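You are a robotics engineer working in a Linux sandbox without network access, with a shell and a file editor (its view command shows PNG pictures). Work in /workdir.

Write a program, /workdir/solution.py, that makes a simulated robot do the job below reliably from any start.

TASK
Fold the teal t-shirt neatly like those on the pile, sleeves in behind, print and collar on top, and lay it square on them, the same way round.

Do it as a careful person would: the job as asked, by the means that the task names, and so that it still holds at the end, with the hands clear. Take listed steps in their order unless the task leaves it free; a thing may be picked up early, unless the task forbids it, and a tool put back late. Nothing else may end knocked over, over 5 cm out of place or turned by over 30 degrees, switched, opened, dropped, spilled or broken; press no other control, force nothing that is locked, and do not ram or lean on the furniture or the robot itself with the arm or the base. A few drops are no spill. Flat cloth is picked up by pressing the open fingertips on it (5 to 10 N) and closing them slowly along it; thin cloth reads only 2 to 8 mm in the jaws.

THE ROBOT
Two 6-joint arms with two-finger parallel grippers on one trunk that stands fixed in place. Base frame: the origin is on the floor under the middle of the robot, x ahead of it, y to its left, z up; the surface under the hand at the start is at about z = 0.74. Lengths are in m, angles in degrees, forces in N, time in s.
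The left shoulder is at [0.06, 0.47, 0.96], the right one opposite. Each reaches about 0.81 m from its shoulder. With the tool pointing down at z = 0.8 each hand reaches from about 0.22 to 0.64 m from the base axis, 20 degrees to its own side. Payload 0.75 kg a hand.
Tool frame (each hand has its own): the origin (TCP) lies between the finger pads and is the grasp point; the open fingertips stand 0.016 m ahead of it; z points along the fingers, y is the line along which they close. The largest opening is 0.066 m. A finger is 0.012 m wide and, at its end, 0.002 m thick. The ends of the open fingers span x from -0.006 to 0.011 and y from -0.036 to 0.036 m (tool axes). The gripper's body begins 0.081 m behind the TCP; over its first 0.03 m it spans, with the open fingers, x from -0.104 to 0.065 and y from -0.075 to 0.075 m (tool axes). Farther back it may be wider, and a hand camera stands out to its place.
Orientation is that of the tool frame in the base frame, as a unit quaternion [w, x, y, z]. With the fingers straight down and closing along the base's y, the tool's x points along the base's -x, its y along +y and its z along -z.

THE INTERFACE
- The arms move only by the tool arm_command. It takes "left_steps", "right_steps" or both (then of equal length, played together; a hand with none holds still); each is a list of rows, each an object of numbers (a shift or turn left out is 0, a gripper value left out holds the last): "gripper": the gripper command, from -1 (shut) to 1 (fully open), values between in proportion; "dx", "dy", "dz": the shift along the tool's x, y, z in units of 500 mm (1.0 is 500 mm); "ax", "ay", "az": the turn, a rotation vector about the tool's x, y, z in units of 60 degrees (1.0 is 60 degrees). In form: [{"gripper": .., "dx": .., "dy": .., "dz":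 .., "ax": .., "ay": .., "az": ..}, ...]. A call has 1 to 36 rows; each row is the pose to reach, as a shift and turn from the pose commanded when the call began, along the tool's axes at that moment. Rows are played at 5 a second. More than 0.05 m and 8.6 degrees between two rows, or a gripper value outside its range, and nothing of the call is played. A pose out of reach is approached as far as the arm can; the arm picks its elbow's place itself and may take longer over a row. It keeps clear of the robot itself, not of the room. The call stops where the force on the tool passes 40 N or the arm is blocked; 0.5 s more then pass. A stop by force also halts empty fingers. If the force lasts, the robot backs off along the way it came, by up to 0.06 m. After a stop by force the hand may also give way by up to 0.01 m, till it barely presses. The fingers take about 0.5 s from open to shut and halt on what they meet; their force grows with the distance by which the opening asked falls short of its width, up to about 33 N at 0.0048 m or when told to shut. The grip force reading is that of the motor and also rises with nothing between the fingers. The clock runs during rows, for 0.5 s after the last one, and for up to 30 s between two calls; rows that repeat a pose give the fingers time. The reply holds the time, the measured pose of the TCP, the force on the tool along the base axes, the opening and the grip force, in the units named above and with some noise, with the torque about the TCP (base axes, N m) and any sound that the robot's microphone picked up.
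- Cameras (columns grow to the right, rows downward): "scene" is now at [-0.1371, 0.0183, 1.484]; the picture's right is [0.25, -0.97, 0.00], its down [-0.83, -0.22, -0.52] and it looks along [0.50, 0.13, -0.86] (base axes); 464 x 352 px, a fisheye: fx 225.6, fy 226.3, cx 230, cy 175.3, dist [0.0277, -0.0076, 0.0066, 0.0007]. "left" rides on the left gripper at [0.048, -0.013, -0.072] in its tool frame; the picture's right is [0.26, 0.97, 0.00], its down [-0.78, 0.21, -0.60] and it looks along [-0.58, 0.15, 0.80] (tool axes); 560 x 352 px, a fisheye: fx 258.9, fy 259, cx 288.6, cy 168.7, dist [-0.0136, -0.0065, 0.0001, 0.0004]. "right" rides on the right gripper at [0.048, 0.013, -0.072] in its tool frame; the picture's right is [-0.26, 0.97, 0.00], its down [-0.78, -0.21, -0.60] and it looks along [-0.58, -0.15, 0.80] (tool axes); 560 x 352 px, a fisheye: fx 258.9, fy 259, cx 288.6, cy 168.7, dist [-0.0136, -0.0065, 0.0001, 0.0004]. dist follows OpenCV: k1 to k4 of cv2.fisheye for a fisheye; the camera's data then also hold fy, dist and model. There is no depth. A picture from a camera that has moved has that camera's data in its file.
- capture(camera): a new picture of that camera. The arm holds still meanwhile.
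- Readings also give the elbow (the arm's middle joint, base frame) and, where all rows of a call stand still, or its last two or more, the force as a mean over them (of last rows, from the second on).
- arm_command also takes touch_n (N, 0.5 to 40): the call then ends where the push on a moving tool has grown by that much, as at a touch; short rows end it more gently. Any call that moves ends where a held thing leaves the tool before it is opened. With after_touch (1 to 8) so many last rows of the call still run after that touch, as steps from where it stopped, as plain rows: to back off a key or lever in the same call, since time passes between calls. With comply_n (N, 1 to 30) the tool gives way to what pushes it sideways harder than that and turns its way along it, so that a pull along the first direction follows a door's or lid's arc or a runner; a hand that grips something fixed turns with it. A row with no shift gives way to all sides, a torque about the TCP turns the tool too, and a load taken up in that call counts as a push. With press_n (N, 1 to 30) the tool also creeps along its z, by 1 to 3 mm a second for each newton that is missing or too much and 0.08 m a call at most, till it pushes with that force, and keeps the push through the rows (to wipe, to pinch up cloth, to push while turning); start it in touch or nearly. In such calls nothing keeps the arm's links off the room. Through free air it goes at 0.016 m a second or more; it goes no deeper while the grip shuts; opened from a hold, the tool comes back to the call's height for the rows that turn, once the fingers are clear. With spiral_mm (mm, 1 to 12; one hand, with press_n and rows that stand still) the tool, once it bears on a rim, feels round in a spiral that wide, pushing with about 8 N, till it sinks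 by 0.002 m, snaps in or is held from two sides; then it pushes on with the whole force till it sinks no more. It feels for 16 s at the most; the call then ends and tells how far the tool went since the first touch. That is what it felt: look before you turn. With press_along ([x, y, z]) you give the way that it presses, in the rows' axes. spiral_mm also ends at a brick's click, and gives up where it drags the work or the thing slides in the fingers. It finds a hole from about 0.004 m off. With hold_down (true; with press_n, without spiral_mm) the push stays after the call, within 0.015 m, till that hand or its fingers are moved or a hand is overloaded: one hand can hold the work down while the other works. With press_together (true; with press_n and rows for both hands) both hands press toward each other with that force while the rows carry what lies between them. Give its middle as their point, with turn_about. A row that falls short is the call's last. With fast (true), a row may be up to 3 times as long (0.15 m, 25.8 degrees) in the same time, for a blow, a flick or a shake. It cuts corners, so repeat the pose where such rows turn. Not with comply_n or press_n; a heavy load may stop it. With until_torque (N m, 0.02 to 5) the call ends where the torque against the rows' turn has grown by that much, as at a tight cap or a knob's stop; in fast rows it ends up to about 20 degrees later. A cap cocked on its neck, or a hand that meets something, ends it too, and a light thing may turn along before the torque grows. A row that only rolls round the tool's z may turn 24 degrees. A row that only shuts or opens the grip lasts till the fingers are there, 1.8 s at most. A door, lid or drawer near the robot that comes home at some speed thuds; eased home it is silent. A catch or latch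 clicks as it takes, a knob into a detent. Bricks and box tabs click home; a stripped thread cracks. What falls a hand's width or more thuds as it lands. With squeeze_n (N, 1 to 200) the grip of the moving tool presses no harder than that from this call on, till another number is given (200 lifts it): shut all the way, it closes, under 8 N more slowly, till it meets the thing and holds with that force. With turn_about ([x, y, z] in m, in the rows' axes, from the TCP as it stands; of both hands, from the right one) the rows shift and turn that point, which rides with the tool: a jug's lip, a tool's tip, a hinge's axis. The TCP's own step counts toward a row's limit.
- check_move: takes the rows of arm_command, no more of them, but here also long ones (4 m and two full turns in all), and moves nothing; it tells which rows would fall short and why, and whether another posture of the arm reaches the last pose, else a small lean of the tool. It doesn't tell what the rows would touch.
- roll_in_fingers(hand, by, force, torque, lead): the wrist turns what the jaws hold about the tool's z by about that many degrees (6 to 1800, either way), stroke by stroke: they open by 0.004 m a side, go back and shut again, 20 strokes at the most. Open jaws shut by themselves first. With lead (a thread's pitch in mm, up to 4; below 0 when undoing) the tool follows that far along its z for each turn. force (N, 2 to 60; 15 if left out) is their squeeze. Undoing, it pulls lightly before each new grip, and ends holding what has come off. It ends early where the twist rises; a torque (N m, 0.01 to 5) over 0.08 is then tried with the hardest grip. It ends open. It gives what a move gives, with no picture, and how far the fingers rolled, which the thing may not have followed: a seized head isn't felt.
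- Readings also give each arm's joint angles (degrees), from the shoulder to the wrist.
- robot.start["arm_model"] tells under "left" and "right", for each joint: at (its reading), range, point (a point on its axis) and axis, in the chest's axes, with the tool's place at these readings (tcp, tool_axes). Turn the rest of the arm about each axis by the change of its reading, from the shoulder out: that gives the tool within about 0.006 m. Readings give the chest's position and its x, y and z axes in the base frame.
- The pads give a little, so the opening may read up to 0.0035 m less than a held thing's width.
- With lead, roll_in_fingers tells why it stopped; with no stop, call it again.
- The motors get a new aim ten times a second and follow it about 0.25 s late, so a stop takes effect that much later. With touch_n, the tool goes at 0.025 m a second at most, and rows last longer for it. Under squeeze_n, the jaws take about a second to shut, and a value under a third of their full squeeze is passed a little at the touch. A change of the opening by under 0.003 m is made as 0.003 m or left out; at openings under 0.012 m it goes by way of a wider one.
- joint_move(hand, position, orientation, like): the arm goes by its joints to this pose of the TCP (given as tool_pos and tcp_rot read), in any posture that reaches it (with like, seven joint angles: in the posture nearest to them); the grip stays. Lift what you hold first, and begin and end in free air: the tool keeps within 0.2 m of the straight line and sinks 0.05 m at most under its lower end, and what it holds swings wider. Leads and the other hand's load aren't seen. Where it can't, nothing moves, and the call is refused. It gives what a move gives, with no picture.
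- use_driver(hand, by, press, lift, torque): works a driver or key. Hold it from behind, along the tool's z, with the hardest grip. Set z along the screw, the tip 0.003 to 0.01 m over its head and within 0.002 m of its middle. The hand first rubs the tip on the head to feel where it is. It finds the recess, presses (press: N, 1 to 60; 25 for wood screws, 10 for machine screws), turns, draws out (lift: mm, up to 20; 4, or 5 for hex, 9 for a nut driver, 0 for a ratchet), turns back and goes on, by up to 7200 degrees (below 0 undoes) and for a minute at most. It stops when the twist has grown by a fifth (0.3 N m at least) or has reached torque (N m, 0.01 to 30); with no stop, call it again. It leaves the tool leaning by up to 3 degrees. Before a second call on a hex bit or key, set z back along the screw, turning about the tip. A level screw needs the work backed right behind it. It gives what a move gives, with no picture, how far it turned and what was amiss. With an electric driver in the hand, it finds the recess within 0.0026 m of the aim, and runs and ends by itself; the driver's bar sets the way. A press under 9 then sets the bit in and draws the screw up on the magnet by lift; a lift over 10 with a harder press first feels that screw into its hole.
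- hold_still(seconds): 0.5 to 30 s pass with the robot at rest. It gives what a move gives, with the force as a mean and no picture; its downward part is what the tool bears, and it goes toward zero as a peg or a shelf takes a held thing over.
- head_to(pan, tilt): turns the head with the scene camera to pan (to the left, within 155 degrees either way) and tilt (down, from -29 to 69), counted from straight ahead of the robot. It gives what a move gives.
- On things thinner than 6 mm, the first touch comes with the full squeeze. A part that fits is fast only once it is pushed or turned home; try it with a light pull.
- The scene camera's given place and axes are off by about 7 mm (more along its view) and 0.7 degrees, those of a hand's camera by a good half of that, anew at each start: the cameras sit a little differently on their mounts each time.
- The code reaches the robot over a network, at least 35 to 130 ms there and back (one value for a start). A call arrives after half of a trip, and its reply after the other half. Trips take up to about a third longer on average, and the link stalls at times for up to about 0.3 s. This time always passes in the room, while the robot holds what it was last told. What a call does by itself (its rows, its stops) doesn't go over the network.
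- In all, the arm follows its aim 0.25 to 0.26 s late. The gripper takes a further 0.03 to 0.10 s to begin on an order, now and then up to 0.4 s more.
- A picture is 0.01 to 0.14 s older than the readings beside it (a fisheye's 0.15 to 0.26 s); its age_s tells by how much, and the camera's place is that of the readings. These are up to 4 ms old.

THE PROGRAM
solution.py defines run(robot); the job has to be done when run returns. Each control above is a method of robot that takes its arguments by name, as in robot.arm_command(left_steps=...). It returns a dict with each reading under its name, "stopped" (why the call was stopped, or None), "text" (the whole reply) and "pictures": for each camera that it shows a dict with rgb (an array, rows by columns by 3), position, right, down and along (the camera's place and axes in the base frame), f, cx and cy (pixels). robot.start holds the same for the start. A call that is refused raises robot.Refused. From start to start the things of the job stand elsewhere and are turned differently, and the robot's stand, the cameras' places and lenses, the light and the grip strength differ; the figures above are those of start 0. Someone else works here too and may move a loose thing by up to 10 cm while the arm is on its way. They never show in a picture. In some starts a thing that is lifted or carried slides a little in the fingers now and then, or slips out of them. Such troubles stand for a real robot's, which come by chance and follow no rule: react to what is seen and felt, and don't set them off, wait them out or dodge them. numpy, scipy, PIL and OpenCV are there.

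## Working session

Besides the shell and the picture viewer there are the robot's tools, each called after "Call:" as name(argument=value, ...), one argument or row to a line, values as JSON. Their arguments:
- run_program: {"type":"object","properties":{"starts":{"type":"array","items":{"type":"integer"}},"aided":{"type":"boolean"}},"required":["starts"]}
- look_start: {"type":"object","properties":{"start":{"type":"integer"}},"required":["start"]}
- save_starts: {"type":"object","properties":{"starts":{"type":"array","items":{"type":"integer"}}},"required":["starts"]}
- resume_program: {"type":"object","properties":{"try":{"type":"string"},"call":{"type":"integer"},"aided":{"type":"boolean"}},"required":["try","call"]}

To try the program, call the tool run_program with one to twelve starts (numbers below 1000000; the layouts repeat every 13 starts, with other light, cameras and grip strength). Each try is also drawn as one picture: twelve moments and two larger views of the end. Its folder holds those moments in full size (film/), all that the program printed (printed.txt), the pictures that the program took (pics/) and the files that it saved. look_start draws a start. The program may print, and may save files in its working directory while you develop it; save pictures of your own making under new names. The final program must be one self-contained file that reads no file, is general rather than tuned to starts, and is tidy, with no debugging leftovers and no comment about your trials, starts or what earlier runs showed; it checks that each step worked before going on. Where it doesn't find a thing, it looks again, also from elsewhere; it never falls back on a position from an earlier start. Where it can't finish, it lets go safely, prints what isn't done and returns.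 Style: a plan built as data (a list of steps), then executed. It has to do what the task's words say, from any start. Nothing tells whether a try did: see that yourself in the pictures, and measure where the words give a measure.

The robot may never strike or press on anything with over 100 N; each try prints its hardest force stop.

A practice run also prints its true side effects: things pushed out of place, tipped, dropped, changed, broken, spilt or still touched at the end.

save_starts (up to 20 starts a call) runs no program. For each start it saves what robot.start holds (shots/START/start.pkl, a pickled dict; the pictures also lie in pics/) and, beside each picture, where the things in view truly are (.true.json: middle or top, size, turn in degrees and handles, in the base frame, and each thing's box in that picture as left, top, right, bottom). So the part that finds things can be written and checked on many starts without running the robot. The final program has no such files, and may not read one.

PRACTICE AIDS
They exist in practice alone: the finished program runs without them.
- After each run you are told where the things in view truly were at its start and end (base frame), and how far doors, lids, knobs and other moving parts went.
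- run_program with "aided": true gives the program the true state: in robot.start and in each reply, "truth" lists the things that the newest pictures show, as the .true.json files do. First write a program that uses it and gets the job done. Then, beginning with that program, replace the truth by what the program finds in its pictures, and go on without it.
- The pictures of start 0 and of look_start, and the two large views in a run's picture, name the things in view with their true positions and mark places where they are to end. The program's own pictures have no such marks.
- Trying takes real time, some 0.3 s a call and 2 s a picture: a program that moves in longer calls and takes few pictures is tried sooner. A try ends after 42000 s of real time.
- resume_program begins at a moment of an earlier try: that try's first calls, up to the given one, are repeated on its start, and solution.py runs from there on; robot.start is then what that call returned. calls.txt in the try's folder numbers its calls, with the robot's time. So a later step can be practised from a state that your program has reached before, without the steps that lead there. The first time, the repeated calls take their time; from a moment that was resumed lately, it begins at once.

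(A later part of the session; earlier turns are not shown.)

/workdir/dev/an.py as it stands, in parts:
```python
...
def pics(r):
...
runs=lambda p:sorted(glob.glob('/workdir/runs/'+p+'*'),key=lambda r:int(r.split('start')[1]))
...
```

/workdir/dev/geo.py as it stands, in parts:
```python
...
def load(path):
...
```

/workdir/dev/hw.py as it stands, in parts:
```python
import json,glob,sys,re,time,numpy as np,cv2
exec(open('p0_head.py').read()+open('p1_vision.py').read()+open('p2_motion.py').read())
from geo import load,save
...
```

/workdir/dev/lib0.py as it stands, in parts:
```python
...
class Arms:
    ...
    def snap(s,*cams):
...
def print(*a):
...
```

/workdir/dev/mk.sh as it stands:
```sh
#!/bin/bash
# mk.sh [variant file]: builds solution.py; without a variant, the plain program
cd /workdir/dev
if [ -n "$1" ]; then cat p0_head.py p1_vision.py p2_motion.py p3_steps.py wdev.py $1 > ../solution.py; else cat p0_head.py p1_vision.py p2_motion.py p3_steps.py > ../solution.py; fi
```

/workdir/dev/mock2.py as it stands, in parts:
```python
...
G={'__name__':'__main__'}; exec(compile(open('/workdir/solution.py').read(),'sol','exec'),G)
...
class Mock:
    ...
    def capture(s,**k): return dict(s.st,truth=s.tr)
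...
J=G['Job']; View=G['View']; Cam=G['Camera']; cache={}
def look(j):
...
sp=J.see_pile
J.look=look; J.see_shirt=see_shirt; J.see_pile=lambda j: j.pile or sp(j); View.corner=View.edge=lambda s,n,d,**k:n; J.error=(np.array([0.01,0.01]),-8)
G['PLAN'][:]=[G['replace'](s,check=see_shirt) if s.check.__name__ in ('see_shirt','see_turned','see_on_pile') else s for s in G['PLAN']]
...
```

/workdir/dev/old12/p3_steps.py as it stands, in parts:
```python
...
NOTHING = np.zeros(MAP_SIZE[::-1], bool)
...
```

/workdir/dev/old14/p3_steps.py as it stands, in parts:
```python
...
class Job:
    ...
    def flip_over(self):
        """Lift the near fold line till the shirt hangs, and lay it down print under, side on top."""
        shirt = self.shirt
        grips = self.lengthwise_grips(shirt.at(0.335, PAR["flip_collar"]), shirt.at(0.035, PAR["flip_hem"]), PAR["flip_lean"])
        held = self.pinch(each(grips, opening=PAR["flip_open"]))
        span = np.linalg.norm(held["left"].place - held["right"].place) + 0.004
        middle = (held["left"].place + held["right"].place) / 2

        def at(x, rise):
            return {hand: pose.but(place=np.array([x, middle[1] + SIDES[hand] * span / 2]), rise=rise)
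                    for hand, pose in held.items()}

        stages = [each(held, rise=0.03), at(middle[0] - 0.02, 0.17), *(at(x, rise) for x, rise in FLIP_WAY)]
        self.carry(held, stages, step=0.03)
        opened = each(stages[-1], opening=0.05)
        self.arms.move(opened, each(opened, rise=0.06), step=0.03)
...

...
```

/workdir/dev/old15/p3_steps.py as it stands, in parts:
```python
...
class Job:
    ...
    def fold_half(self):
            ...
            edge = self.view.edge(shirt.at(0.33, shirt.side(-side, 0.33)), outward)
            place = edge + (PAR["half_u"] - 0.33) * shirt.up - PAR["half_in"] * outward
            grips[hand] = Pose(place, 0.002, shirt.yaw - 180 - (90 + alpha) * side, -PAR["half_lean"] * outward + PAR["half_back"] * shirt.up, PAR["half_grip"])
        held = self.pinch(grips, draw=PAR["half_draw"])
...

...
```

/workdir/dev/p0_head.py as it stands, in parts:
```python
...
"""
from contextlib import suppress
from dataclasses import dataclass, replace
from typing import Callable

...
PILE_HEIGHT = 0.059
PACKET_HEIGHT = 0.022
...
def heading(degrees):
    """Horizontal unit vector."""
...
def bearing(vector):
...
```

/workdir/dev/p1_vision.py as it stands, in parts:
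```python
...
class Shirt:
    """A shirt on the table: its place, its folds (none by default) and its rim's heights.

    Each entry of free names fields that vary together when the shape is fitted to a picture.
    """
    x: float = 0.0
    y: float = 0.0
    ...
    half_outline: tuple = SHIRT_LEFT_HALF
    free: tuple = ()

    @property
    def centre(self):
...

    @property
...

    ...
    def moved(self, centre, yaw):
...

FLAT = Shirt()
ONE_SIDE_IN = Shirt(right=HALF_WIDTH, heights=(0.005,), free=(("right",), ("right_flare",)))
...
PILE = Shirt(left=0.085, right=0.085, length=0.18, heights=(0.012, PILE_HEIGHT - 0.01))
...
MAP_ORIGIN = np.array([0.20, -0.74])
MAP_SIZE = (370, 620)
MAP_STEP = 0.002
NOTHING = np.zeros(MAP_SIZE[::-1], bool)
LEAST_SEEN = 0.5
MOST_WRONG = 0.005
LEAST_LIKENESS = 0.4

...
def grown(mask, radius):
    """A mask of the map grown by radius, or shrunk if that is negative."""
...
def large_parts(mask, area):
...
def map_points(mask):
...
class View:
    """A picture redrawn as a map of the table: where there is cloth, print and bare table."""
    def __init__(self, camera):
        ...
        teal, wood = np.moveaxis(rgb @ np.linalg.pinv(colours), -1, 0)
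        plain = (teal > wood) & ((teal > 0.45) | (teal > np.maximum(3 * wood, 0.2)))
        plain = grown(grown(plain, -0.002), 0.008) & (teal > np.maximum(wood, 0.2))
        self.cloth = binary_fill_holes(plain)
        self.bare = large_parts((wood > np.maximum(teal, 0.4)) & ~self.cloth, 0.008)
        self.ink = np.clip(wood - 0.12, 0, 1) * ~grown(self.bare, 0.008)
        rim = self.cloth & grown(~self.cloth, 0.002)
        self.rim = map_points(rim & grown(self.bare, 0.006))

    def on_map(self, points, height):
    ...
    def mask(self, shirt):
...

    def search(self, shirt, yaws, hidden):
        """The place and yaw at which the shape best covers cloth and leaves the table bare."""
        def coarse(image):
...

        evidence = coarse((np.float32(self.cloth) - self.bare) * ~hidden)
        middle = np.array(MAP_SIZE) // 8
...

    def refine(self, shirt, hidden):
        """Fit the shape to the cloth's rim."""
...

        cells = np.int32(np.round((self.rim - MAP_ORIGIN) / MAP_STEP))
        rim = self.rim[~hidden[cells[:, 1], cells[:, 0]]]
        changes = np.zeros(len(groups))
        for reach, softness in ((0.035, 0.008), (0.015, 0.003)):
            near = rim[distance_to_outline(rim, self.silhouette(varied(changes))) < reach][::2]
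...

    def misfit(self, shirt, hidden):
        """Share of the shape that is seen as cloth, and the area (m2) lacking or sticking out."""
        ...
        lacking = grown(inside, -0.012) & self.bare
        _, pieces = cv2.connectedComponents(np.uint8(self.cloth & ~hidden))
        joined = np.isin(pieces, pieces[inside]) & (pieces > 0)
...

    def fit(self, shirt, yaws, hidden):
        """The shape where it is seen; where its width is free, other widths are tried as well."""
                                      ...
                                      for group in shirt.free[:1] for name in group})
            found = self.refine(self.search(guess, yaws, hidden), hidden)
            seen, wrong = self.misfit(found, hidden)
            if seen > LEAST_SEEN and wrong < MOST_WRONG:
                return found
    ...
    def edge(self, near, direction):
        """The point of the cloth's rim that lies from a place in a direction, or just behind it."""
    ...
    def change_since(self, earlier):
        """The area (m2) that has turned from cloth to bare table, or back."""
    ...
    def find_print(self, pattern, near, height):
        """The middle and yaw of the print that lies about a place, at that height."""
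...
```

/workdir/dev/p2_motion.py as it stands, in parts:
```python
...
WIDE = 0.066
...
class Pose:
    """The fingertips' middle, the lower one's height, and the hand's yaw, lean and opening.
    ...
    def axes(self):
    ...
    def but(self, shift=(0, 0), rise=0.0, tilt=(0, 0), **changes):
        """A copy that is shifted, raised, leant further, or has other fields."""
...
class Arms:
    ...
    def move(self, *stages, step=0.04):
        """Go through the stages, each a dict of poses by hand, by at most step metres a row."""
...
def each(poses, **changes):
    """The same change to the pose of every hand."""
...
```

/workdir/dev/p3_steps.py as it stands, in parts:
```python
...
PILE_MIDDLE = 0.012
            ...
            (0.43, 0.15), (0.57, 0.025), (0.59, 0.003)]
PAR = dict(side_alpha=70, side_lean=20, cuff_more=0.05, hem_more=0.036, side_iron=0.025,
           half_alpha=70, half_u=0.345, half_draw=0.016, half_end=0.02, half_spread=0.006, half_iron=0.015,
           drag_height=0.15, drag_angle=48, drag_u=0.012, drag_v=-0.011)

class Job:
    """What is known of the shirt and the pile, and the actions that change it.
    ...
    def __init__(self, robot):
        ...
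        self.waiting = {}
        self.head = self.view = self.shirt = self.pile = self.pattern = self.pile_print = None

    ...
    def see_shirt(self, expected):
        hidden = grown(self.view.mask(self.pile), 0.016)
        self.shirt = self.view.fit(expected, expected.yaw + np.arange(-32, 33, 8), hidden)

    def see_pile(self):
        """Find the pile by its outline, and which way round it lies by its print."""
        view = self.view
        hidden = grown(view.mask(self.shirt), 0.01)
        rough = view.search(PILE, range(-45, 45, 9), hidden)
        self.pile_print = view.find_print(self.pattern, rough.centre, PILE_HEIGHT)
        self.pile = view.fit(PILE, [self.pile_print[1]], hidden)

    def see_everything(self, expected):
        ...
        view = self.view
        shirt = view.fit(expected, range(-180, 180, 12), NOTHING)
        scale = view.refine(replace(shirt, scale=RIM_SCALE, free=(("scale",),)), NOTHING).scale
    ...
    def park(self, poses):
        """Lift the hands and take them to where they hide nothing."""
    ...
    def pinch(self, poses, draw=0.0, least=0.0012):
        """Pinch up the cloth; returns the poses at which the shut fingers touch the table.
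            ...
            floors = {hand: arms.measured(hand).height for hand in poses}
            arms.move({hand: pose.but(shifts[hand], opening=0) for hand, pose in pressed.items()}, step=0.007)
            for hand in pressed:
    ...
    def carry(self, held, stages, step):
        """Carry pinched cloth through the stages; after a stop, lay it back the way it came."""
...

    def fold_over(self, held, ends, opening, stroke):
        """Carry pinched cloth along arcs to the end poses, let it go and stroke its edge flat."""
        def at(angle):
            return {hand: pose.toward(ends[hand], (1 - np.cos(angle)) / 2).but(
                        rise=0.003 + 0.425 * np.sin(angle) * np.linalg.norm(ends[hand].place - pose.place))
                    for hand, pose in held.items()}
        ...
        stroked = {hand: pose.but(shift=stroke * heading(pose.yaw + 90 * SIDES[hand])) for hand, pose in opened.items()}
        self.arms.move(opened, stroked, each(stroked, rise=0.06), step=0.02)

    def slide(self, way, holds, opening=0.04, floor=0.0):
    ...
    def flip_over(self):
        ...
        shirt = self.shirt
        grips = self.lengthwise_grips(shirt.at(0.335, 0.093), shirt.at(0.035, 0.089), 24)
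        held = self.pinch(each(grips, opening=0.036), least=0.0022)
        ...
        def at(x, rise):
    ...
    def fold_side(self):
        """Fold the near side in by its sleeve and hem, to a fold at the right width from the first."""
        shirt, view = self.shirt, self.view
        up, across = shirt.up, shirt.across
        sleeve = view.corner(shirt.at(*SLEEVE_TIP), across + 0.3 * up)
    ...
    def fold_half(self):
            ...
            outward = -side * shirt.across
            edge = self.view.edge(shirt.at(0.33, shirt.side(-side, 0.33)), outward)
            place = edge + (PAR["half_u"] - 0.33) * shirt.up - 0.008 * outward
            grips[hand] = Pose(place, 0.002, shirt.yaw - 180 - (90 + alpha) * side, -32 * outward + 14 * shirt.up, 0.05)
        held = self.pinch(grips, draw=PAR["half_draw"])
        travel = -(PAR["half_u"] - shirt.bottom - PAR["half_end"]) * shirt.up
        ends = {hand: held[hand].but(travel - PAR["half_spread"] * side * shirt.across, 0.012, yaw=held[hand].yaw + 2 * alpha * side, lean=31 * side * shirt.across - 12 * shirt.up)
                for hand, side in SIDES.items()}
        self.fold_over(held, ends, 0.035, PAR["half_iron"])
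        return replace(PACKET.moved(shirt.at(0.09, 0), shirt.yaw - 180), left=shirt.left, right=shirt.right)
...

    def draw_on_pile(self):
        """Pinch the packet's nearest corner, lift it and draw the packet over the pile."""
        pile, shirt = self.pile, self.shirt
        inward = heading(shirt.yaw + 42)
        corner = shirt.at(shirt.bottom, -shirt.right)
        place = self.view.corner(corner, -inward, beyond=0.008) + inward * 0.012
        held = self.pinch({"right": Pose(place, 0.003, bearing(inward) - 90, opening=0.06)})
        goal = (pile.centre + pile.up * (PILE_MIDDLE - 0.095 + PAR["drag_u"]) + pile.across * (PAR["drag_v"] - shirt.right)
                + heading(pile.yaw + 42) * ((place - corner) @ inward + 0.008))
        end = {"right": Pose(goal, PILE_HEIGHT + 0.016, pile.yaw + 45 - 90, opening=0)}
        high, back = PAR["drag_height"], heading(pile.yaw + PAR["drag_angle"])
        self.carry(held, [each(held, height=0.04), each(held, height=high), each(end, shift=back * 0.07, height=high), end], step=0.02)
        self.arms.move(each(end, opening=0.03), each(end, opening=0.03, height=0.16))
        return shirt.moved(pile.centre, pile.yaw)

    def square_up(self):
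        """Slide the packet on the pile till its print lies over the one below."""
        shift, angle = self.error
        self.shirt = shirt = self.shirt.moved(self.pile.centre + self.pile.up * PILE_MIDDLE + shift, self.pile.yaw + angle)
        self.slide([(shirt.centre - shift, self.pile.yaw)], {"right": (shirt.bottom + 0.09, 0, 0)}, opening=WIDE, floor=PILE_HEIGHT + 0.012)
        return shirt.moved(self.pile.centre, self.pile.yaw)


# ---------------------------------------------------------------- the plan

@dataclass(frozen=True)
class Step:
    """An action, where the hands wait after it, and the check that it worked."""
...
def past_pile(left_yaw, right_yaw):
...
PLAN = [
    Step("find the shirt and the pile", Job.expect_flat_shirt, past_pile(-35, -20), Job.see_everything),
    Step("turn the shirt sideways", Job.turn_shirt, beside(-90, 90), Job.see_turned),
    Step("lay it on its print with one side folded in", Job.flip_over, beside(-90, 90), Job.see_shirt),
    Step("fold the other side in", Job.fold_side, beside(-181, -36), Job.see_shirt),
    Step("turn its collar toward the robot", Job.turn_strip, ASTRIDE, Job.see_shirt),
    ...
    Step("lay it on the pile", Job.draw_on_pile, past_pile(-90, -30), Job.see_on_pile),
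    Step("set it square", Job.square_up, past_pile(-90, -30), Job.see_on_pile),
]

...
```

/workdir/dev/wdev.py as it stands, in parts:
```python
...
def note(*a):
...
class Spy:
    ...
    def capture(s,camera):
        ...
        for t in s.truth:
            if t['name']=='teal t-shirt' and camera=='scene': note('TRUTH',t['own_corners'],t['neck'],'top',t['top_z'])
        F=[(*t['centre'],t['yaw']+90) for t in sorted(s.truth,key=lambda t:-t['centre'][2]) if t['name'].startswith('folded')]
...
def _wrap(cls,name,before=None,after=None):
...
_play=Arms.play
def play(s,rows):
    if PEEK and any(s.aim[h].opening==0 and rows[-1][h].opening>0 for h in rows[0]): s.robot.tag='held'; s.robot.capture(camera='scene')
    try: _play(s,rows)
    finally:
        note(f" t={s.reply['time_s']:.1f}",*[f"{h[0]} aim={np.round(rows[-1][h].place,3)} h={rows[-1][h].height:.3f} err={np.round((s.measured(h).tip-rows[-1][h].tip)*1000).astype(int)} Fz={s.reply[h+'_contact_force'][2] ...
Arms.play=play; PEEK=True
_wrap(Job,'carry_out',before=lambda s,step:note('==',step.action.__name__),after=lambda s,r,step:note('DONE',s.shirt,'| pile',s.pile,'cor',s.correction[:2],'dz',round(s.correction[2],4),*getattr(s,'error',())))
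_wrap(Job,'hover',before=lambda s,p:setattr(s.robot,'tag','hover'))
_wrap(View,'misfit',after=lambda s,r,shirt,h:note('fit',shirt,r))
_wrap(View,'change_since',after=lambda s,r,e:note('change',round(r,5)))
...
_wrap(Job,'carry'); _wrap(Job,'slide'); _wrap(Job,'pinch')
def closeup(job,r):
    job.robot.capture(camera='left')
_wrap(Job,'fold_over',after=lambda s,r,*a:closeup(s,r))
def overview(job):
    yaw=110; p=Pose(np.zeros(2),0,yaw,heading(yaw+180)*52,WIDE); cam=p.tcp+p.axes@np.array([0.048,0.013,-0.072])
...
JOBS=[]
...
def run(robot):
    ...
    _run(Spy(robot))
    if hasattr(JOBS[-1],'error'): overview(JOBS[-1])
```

View /workdir/dev/t.png

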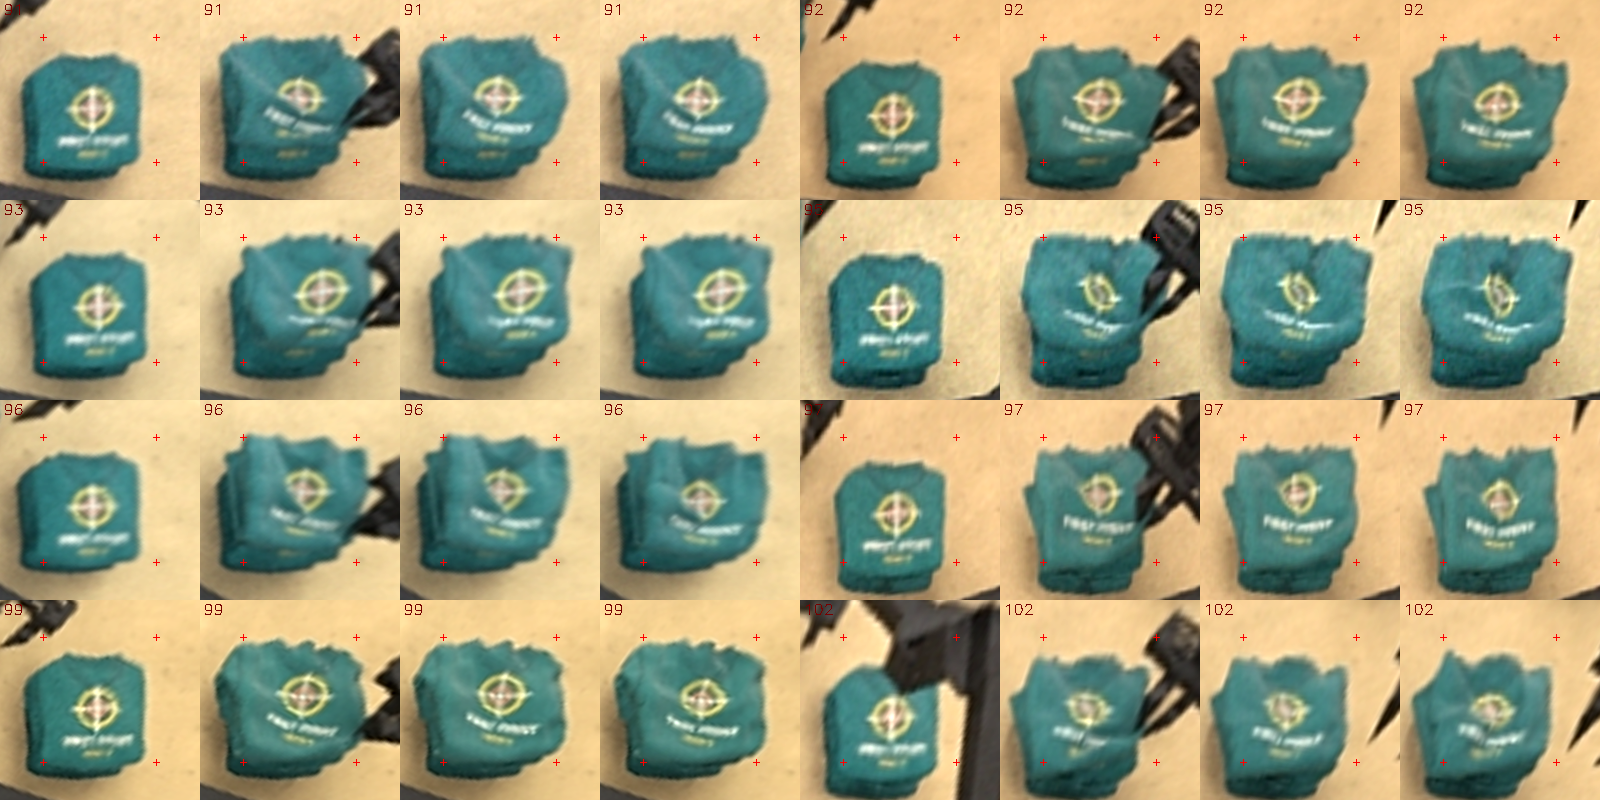

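```bash
cd /workdir/dev; mkdir -p old16; cp p0_head.py p1_vision.py p2_motion.py p3_steps.py wdev.py old16/; python3 - <<'E'
s=open('p0_head.py').read()
s=s.replace("from contextlib import suppress\n","from contextlib import suppress\nfrom copy import copy\n")
open('p0_head.py','w').write(s)
s=open('p1_vision.py').read()
def rep(a,b,n=1):
    global s
    assert s.count(a)>=1,a
    s=s.replace(a,b)
rep("NOTHING = np.zeros(MAP_SIZE[::-1], bool)\n","")
rep("MOST_WRONG = 0.005\n","")
rep("    free: tuple = ()\n","    free: tuple = ()\n    most_wrong: float = 0.005\n")
rep("    Each entry of free names fields that vary together when the shape is fitted to a picture.\n","    Each entry of free names fields that vary together when the shape is fitted to a picture;\n    most_wrong is the area (m2) by which the cloth may differ from the shape.\n")
rep("FLAT = Shirt()","FLAT = Shirt(most_wrong=0.012)")
rep("""        plain = (teal > wood) & ((teal > 0.45) | (teal > np.maximum(3 * wood, 0.2)))
        plain = grown(grown(plain, -0.002), 0.008) & (teal > np.maximum(wood, 0.2))
        self.cloth = binary_fill_holes(plain)
""","""        plain = large_parts(grown(teal > np.maximum(3 * wood, 0.2), -0.002), 0.001)
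        self.cloth = binary_fill_holes(grown(plain, 0.01) & (teal > np.maximum(wood, 0.2)))
""")
rep("""        rim = self.cloth & grown(~self.cloth, 0.002)
        self.rim = map_points(rim & grown(self.bare, 0.006))
""","""        self.rim_mask = self.cloth & grown(~self.cloth, 0.002) & grown(self.bare, 0.006)

    @property
    def rim(self):
        return map_points(self.rim_mask)

    def without(self, shirt, margin):
        \"\"\"The same view with nothing seen at and about a shape.\"\"\"
        view, keep = copy(self), ~grown(self.mask(shirt), margin)
        view.cloth, view.bare, view.rim_mask = self.cloth & keep, self.bare & keep, self.rim_mask & keep
        return view
""")
rep("def search(self, shirt, yaws, hidden)","def search(self, shirt, yaws)")
rep("coarse((np.float32(self.cloth) - self.bare) * ~hidden)","coarse(np.float32(self.cloth) - self.bare)")
rep("def refine(self, shirt, hidden)","def refine(self, shirt)")
rep("""        cells = np.int32(np.round((self.rim - MAP_ORIGIN) / MAP_STEP))
        rim = self.rim[~hidden[cells[:, 1], cells[:, 0]]]
        changes = np.zeros(len(groups))
""","""        rim, changes = self.rim, np.zeros(len(groups))
""")
rep("def misfit(self, shirt, hidden)","def misfit(self, shirt)")
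rep("np.uint8(self.cloth & ~hidden)","np.uint8(self.cloth)")
rep("def fit(self, shirt, yaws, hidden)","def fit(self, shirt, yaws)")
rep("self.refine(self.search(guess, yaws, hidden), hidden)","self.refine(self.search(guess, yaws))")
rep("self.misfit(found, hidden)","self.misfit(found)")
rep("wrong < MOST_WRONG","wrong < shirt.most_wrong")
open('p1_vision.py','w').write(s)
E
cat > tm2.py <<'E'
import json,glob,sys,numpy as np
from geo import load
from an import *
N={};O={}
exec(open('p0_head.py').read()+open('p1_vision.py').read(),N); exec(open('old16/p0_head.py').read()+open('old16/p1_vision.py').read(),O)
worst=[]
for r in runs('016')+runs('015')+runs('014'):
    P=pics(r); prev=None
    for (s,t),f in P:
        if t=='held': continue
        c=load(f); a=N['View'](N['Camera'](c,np.zeros(6)))
        if t=='look':
            b=O['View'](O['Camera'](c,np.zeros(6))); prev=a
            near=N['grown'](a.cloth,0.03)
            worst.append((((a.cloth^b.cloth)&near).sum()*4e-6,len(a.rim)/len(b.rim),f[14:]))
        else:
            ch=a.change_since(prev)
            if ch>0.0001: print('change',round(ch,5),f[14:],s)
for w in sorted(worst)[-6:]: print(w)
print(sorted(worst,key=lambda w:w[1])[:4])
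E
python3 tm2.py
```

```text
change 0.00906 016_start103/pics/029_scene.png fold_side
change 0.00466 014_start68/pics/077_scene.png draw_on_pile
(np.float64(0.000784), 1.0039630118890357, '014_start77/pics/064_scene.png')
(np.float64(0.000832), 1.032857142857143, '016_start103/pics/082_scene.png')
(np.float64(0.000852), 1.0232558139534884, '014_start77/pics/083_scene.png')
(np.float64(0.000864), 1.0, '016_start103/pics/047_scene.png')
(np.float64(0.001004), 0.9879518072289156, '015_start90/pics/003_scene.png')
(np.float64(0.001176), 0.9810040705563093, '014_start77/pics/072_scene.png')
[(np.float64(0.0), 0.812807881773399, '015_start80/pics/083_scene.png'), (np.float64(0.0), 0.8516746411483254, '014_start75/pics/082_scene.png'), (np.float64(0.0), 0.9155844155844156, '014_start76/pics/087_scene.png'), (np.float64(0.0), 0.9156010230179028, '014_start69/pics/082_scene.png')]
```

```bash
cd /workdir/dev; python3 - <<'E'
s=open('p3_steps.py').read()
def rep(a,b):
    global s
    assert s.count(a)==1,(s.count(a),a)
    s=s.replace(a,b)
rep(s[s.index('PAR = dict('):s.index('class Job:')],'''PAR = dict(flip_collar=0.088, flip_hem=0.093, side_alpha=70, side_lean=20, cuff_more=0.032, hem_more=0.04, side_iron=0.025,
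           half_alpha=70, half_lean=32, half_back=14, half_grip=0.05, half_in=0.008, half_u=0.345, half_draw=0.016,
           half_end=0.01, half_spread=0.02, half_open=0.02, half_iron=0.0, half_arc=0.425,
           drag_height=0.15, drag_angle=55, drag_u=0.012, drag_v=-0.011, drag_step=0.02)


''')
rep("""        hidden = grown(self.view.mask(self.pile), 0.016)
        self.shirt = self.view.fit(expected, expected.yaw + np.arange(-32, 33, 8), hidden)
""","""        self.shirt_view = self.view.without(self.pile, 0.016)
        self.shirt = self.shirt_view.fit(expected, expected.yaw + np.arange(-32, 33, 8))
""")
rep("""        view = self.view
        hidden = grown(view.mask(self.shirt), 0.01)
        rough = view.search(PILE, range(-45, 45, 9), hidden)
""","""        view = self.view.without(self.shirt, 0.01)
        rough = view.search(PILE, range(-45, 45, 9))
""")
rep("view.fit(PILE, [self.pile_print[1]], hidden)","view.fit(PILE, [self.pile_print[1]])")
s=s.replace(", NOTHING)",")")
rep("self.head = self.view = self.shirt = self.pile = self.pattern = self.pile_print = None","self.head = self.view = self.shirt_view = None\n        self.shirt = self.pile = self.pattern = self.pile_print = self.turned_by = None")
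rep("for hand, pose in pressed.items()}, step=0.007)","for hand, pose in pressed.items()}, step=0.004)")
rep("shirt, view = self.shirt, self.view\n","shirt, view = self.shirt, self.shirt_view\n")
rep("shirt.at(0.335, 0.093), shirt.at(0.035, 0.089)",'shirt.at(0.335, PAR["flip_collar"]), shirt.at(0.035, PAR["flip_hem"])')
rep("edge = self.view.edge(","edge = self.shirt_view.edge(")
rep("def fold_over(self, held, ends, opening, stroke):","def fold_over(self, held, ends, opening, stroke, arc=0.425):")
rep("rise=0.003 + 0.425 *","rise=0.003 + arc *")
rep("        self.arms.move(opened, stroked, each(stroked, rise=0.06), step=0.02)\n","        self.arms.move(opened, stroked, step=0.02)\n        self.arms.move(each(stroked, rise=0.06), step=0.02)\n")
rep("""* shirt.up - 0.008 * outward
            grips[hand] = Pose(place, 0.002, shirt.yaw - 180 - (90 + alpha) * side, -32 * outward + 14 * shirt.up, 0.05)""",
"""* shirt.up - PAR["half_in"] * outward
            grips[hand] = Pose(place, 0.002, shirt.yaw - 180 - (90 + alpha) * side, -PAR["half_lean"] * outward + PAR["half_back"] * shirt.up, PAR["half_grip"])""")
rep("lean=31 * side * shirt.across - 12 * shirt.up)",'lean=(PAR["half_lean"] - 1) * side * shirt.across - 0.85 * PAR["half_back"] * shirt.up)')
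rep('self.fold_over(held, ends, 0.035, PAR["half_iron"])','self.fold_over(held, ends, PAR["half_open"], PAR["half_iron"], PAR["half_arc"])')
rep(s[s.index('    def draw_on_pile(self):'):s.index('# ---------------------------------------------------------------- the plan')],'''    def draw_on_pile(self):
        """Pinch the packet's nearest corner, lift it and draw the packet over the pile."""
        pile, shirt = self.pile, self.shirt
        inward = heading(shirt.yaw + 42)
        corner = shirt.at(shirt.bottom, -shirt.right)
        place = self.shirt_view.corner(corner, -inward, beyond=0.008) + inward * 0.012
        offset = self.view.find_print(self.pattern, shirt.centre, PACKET_HEIGHT)[0] - shirt.centre
        middle = pile.centre + pile.up * PILE_MIDDLE
        print_goal = middle + pile.up * (offset @ shirt.up) + pile.across * (offset @ shirt.across)
        held = self.pinch({"right": Pose(place, 0.003, bearing(inward) - 90, opening=0.06)})
        goal = (middle + pile.up * (PAR["drag_u"] - 0.095) + pile.across * (PAR["drag_v"] - shirt.right)
                + heading(pile.yaw + 42) * ((place - corner) @ inward + 0.008))
        end = {"right": Pose(goal, PILE_HEIGHT + 0.016, pile.yaw + 45 - 90, opening=0)}
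        high, back = PAR["drag_height"], heading(pile.yaw + PAR["drag_angle"])
        short = each(end, shift=back * 0.025, rise=0.012)
        self.carry(held, [each(held, height=0.04), each(held, height=high), each(end, shift=back * 0.08, height=high), short], step=PAR["drag_step"])
        with suppress(Trouble):
            lacking = print_goal - self.look().find_print(self.pattern, middle, PILE_HEIGHT + PACKET_HEIGHT)[0]
            end = each(short, shift=np.clip(lacking - back * max(lacking @ back, 0), -0.05, 0.05), rise=-0.012)
        self.arms.move(end, step=0.012)
        self.arms.move(each(end, opening=0.03), each(end, opening=0.03, height=0.16))
        return shirt.moved(middle, pile.yaw)


''')
rep('''    Step("set it square", Job.square_up, past_pile(-90, -30), Job.see_on_pile),\n''','')
open('p3_steps.py','w').write(s)

s=open('wdev.py').read()
rep("note('TRUTH',t['own_corners'],t['neck'],'top',t['top_z'])","note('TRUTH',t['own_corners'],t['neck'],'top',t['top_z'],'corners',t['corners'],'mid',t['centre'],'open',t['lies_open'])")
rep("lambda s,r,shirt,h:note('fit',shirt,r)","lambda s,r,shirt:note('fit',shirt,r)")
rep("""    if PEEK and any(s.aim[h].opening==0 and rows[-1][h].opening>0 for h in rows[0]): s.robot.tag='held'; s.robot.capture(camera='scene')
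    try: _play(s,rows)
""","""    opens=any(s.aim[h].opening==0 and rows[-1][h].opening>0 for h in rows[0]); shuts=any(s.aim[h].opening>0 and rows[-1][h].opening==0 for h in rows[0])
    if opens: snap(s.robot,'scene','held')
    if STEP[0]=='fold_half' and (opens or shuts): snap(s.robot,'left','held' if opens else 'pressed')
    try:
        _play(s,rows)
        if STEP[0]=='fold_half' and (opens or shuts): snap(s.robot,'left','opened' if opens else 'shut')
""")
rep("Arms.play=play; PEEK=True","Arms.play=play; STEP=[None]\ndef snap(robot,cam,tag): robot.tag=tag; robot.capture(camera=cam)")
rep("before=lambda s,step:note('==',step.action.__name__)","before=lambda s,step:(note('==',step.action.__name__),STEP.__setitem__(0,step.action.__name__))")
rep("""def closeup(job,r):
    job.robot.capture(camera='left')
_wrap(Job,'fold_over',after=lambda s,r,*a:closeup(s,r))
""","""_wrap(Job,'fold_over',after=lambda s,r,*a:snap(s.robot,'left','after'))
""")
rep(s[s.index("def overview(job):"):s.index("JOBS=[]")],"""SPOT=[]
def overview(job,tag):
    SPOT.append(job.pile.centre+0.012*job.pile.up)
    yaw=110; p=Pose(np.zeros(2),0,yaw,heading(yaw+180)*52,WIDE); cam=p.tcp+p.axes@np.array([0.048,0.013,-0.072])
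    job.arms.move({'right':p.but(shift=SPOT[0]-cam[:2]+[-0.025,0],height=0.82+0.34-cam[2])},step=0.045)
    snap(job.robot,'right',tag)
_bp=Job.bring_to_pile
def bring_to_pile(job):
    if not SPOT: overview(job,'before'); job.park(job.waiting)
    return _bp(job)
PLAN[-2]=replace(PLAN[-2],action=bring_to_pile)
""")
rep("overview(JOBS[-1])","overview(JOBS[-1],'final')")
open('wdev.py','w').write(s)
s=open('mock2.py').read()
rep("J.error=(np.array([0.01,0.01]),-8)","J.error=(np.array([0.01,0.01]),-8); J.shirt_view=property(lambda j:j.view,lambda j,v:None); _fp=View.find_print; View.find_print=lambda s,p,n,h:_fp(s,p,n,h) if h==G['PILE_HEIGHT'] else (n+[0.02,0.02],0)")
open('mock2.py','w').write(s)
E
cat > v17.py <<'E'
def variant(k):
    k=min(k,8) if k<10 else k-1
    PAR.update([dict(),
                dict(half_grip=0.04,half_in=0.004,half_draw=0.006,half_spread=0.012),
                dict(half_alpha=60,half_draw=0.01,half_spread=0.016,half_open=0.025,half_arc=0.33),
                dict(half_alpha=45,half_lean=30,half_back=0,half_u=0.352,half_in=0.012,half_draw=0.01,half_spread=0.016,half_open=0.025,half_end=0.017),
                dict(half_lean=18,half_back=8,half_grip=0.045,half_in=0.014,half_draw=0.012,half_spread=0.016),
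                dict(half_lean=38,half_grip=0.045,half_draw=0.012,half_spread=0.018)][k%6])
    PAR.update([dict(),dict(drag_step=0.045,side_iron=0.01)][k//6])
E
./mk.sh v17.py; python3 mock2.py 0 1 2 3 4 5 6 7 8 10 11 12 2>&1 | sort -u | cut -c1-250 | head -20
```

```text
0 time 122; 1 time 114; 2 time 112; 3 left ('limit', array([0.607, 0.093, 0.758]), array([-27.,  68.,  40., -31.,  53.,  31.])) ['carry:657', 'fold_over:671', 'fold_half:779', 'carry_out:520']
10 time 106; 11 time 109; 12 left ('limit', array([0.281, 0.082, 0.786]), array([-45.,  31., 115., -73.,  37., 175.])) ['hover:611', 'pinch:636', 'fold_half:775', 'carry_out:520']
12 left ('limit', array([0.281, 0.07 , 0.739]), array([ -47.,   39.,  112.,  -80.,   35., -177.])) ['pinch:642', 'fold_half:775', 'carry_out:520']
12 left ('limit', array([0.281, 0.082, 0.764]), array([-45.,  34., 115., -77.,  36., 180.])) ['press:623', 'pinch:640', 'fold_half:775', 'carry_out:520']
12 left ('limit', array([0.285, 0.07 , 0.763]), array([-46.,  36., 112., -76.,  36., 176.])) ['carry:657', 'fold_over:671', 'fold_half:779', 'carry_out:520']
12 right ('limit', array([ 0.287, -0.08 ,  0.739]), array([ 44.,  40., 111.,  75.,  39., 177.])) ['pinch:642', 'fold_half:775', 'carry_out:520']
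12 right ('limit', array([ 0.287, -0.092,  0.764]), array([  43.,   35.,  114.,   72.,   40., -180.])) ['press:623', 'pinch:640', 'fold_half:775', 'carry_out:520']
12 right ('limit', array([ 0.287, -0.092,  0.786]), array([  43.,   31.,  114.,   68.,   41., -175.])) ['hover:611', 'pinch:636', 'fold_half:775', 'carry_out:520']
12 right ('limit', array([ 0.291, -0.081,  0.763]), array([  44.,   36.,  111.,   71.,   39., -176.])) ['carry:657', 'fold_over:671', 'fold_half:779', 'carry_out:520']
12 time 111; 
3 time 111; 4 time 111; 5 left ('limit', array([0.281, 0.082, 0.786]), array([-45.,  31., 115., -73.,  37., 175.])) ['hover:611', 'pinch:636', 'fold_half:775', 'carry_out:520']
5 left ('limit', array([0.281, 0.07 , 0.739]), array([ -47.,   39.,  112.,  -80.,   35., -177.])) ['pinch:642', 'fold_half:775', 'carry_out:520']
5 left ('limit', array([0.281, 0.082, 0.764]), array([-45.,  34., 115., -77.,  36., 180.])) ['press:623', 'pinch:640', 'fold_half:775', 'carry_out:520']
5 left ('limit', array([0.285, 0.07 , 0.763]), array([-46.,  36., 112., -76.,  36., 176.])) ['carry:657', 'fold_over:671', 'fold_half:779', 'carry_out:520']
5 right ('limit', array([ 0.287, -0.08 ,  0.739]), array([ 44.,  40., 111.,  75.,  39., 177.])) ['pinch:642', 'fold_half:775', 'carry_out:520']
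5 right ('limit', array([ 0.287, -0.092,  0.764]), array([  43.,   35.,  114.,   72.,   40., -180.])) ['press:623', 'pinch:640', 'fold_half:775', 'carry_out:520']
5 right ('limit', array([ 0.287, -0.092,  0.786]), array([  43.,   31.,  114.,   68.,   41., -175.])) ['hover:611', 'pinch:636', 'fold_half:775', 'carry_out:520']
5 right ('limit', array([ 0.291, -0.081,  0.763]), array([  44.,   36.,  111.,   71.,   39., -176.])) ['carry:657', 'fold_over:671', 'fold_half:779', 'carry_out:520']
5 time 118; 6 time 110; 7 time 111; 8 time 109; 10 left ('limit', array([0.607, 0.093, 0.758]), array([-27.,  68.,  40., -31.,  53.,  31.])) ['carry:657', 'fold_over:671', 'fold_half:779', 'carry_out:520']
```

```bash
cd /workdir/dev; sed -i 's/half_open=0.025,half_end=0.017/half_open=0.025,half_end=0.017,half_back=8/; s/half_lean=30,half_back=0,/half_lean=30,/; s/dict(half_lean=38,/dict(half_lean=38,half_alpha=60,/' v17.py; ./mk.sh v17.py; python3 mock2.py 3 5 10 12 2>&1 | sort -u | cut -c1-250 | head -20
```

```text
12 time 110; 
3 time 118; 5 right ('limit', array([ 0.619, -0.087,  0.756]), array([ 27.,  68.,  43.,  40.,  46., -28.])) ['carry:657', 'fold_over:671', 'fold_half:779', 'carry_out:520']
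5 time 116; 10 time 106; 12 right ('limit', array([ 0.619, -0.087,  0.756]), array([ 27.,  68.,  43.,  40.,  46., -28.])) ['carry:657', 'fold_over:671', 'fold_half:779', 'carry_out:520']
```

```bash
cd /workdir/dev; grep -n "^LO\|^HI\|LO *=" lib0.py | cut -c1-200; python3 -c "
L={}; exec(open('lib0.py').read(),L); print(L['LO'],L['HI'])"
```

```text
122:LO=np.array([-175,-104,2,-175,5,-175]); HI=np.array([175,70,178,175,126,175])
[-175 -104    2 -175    5 -175] [175  70 178 175 126 175]
```

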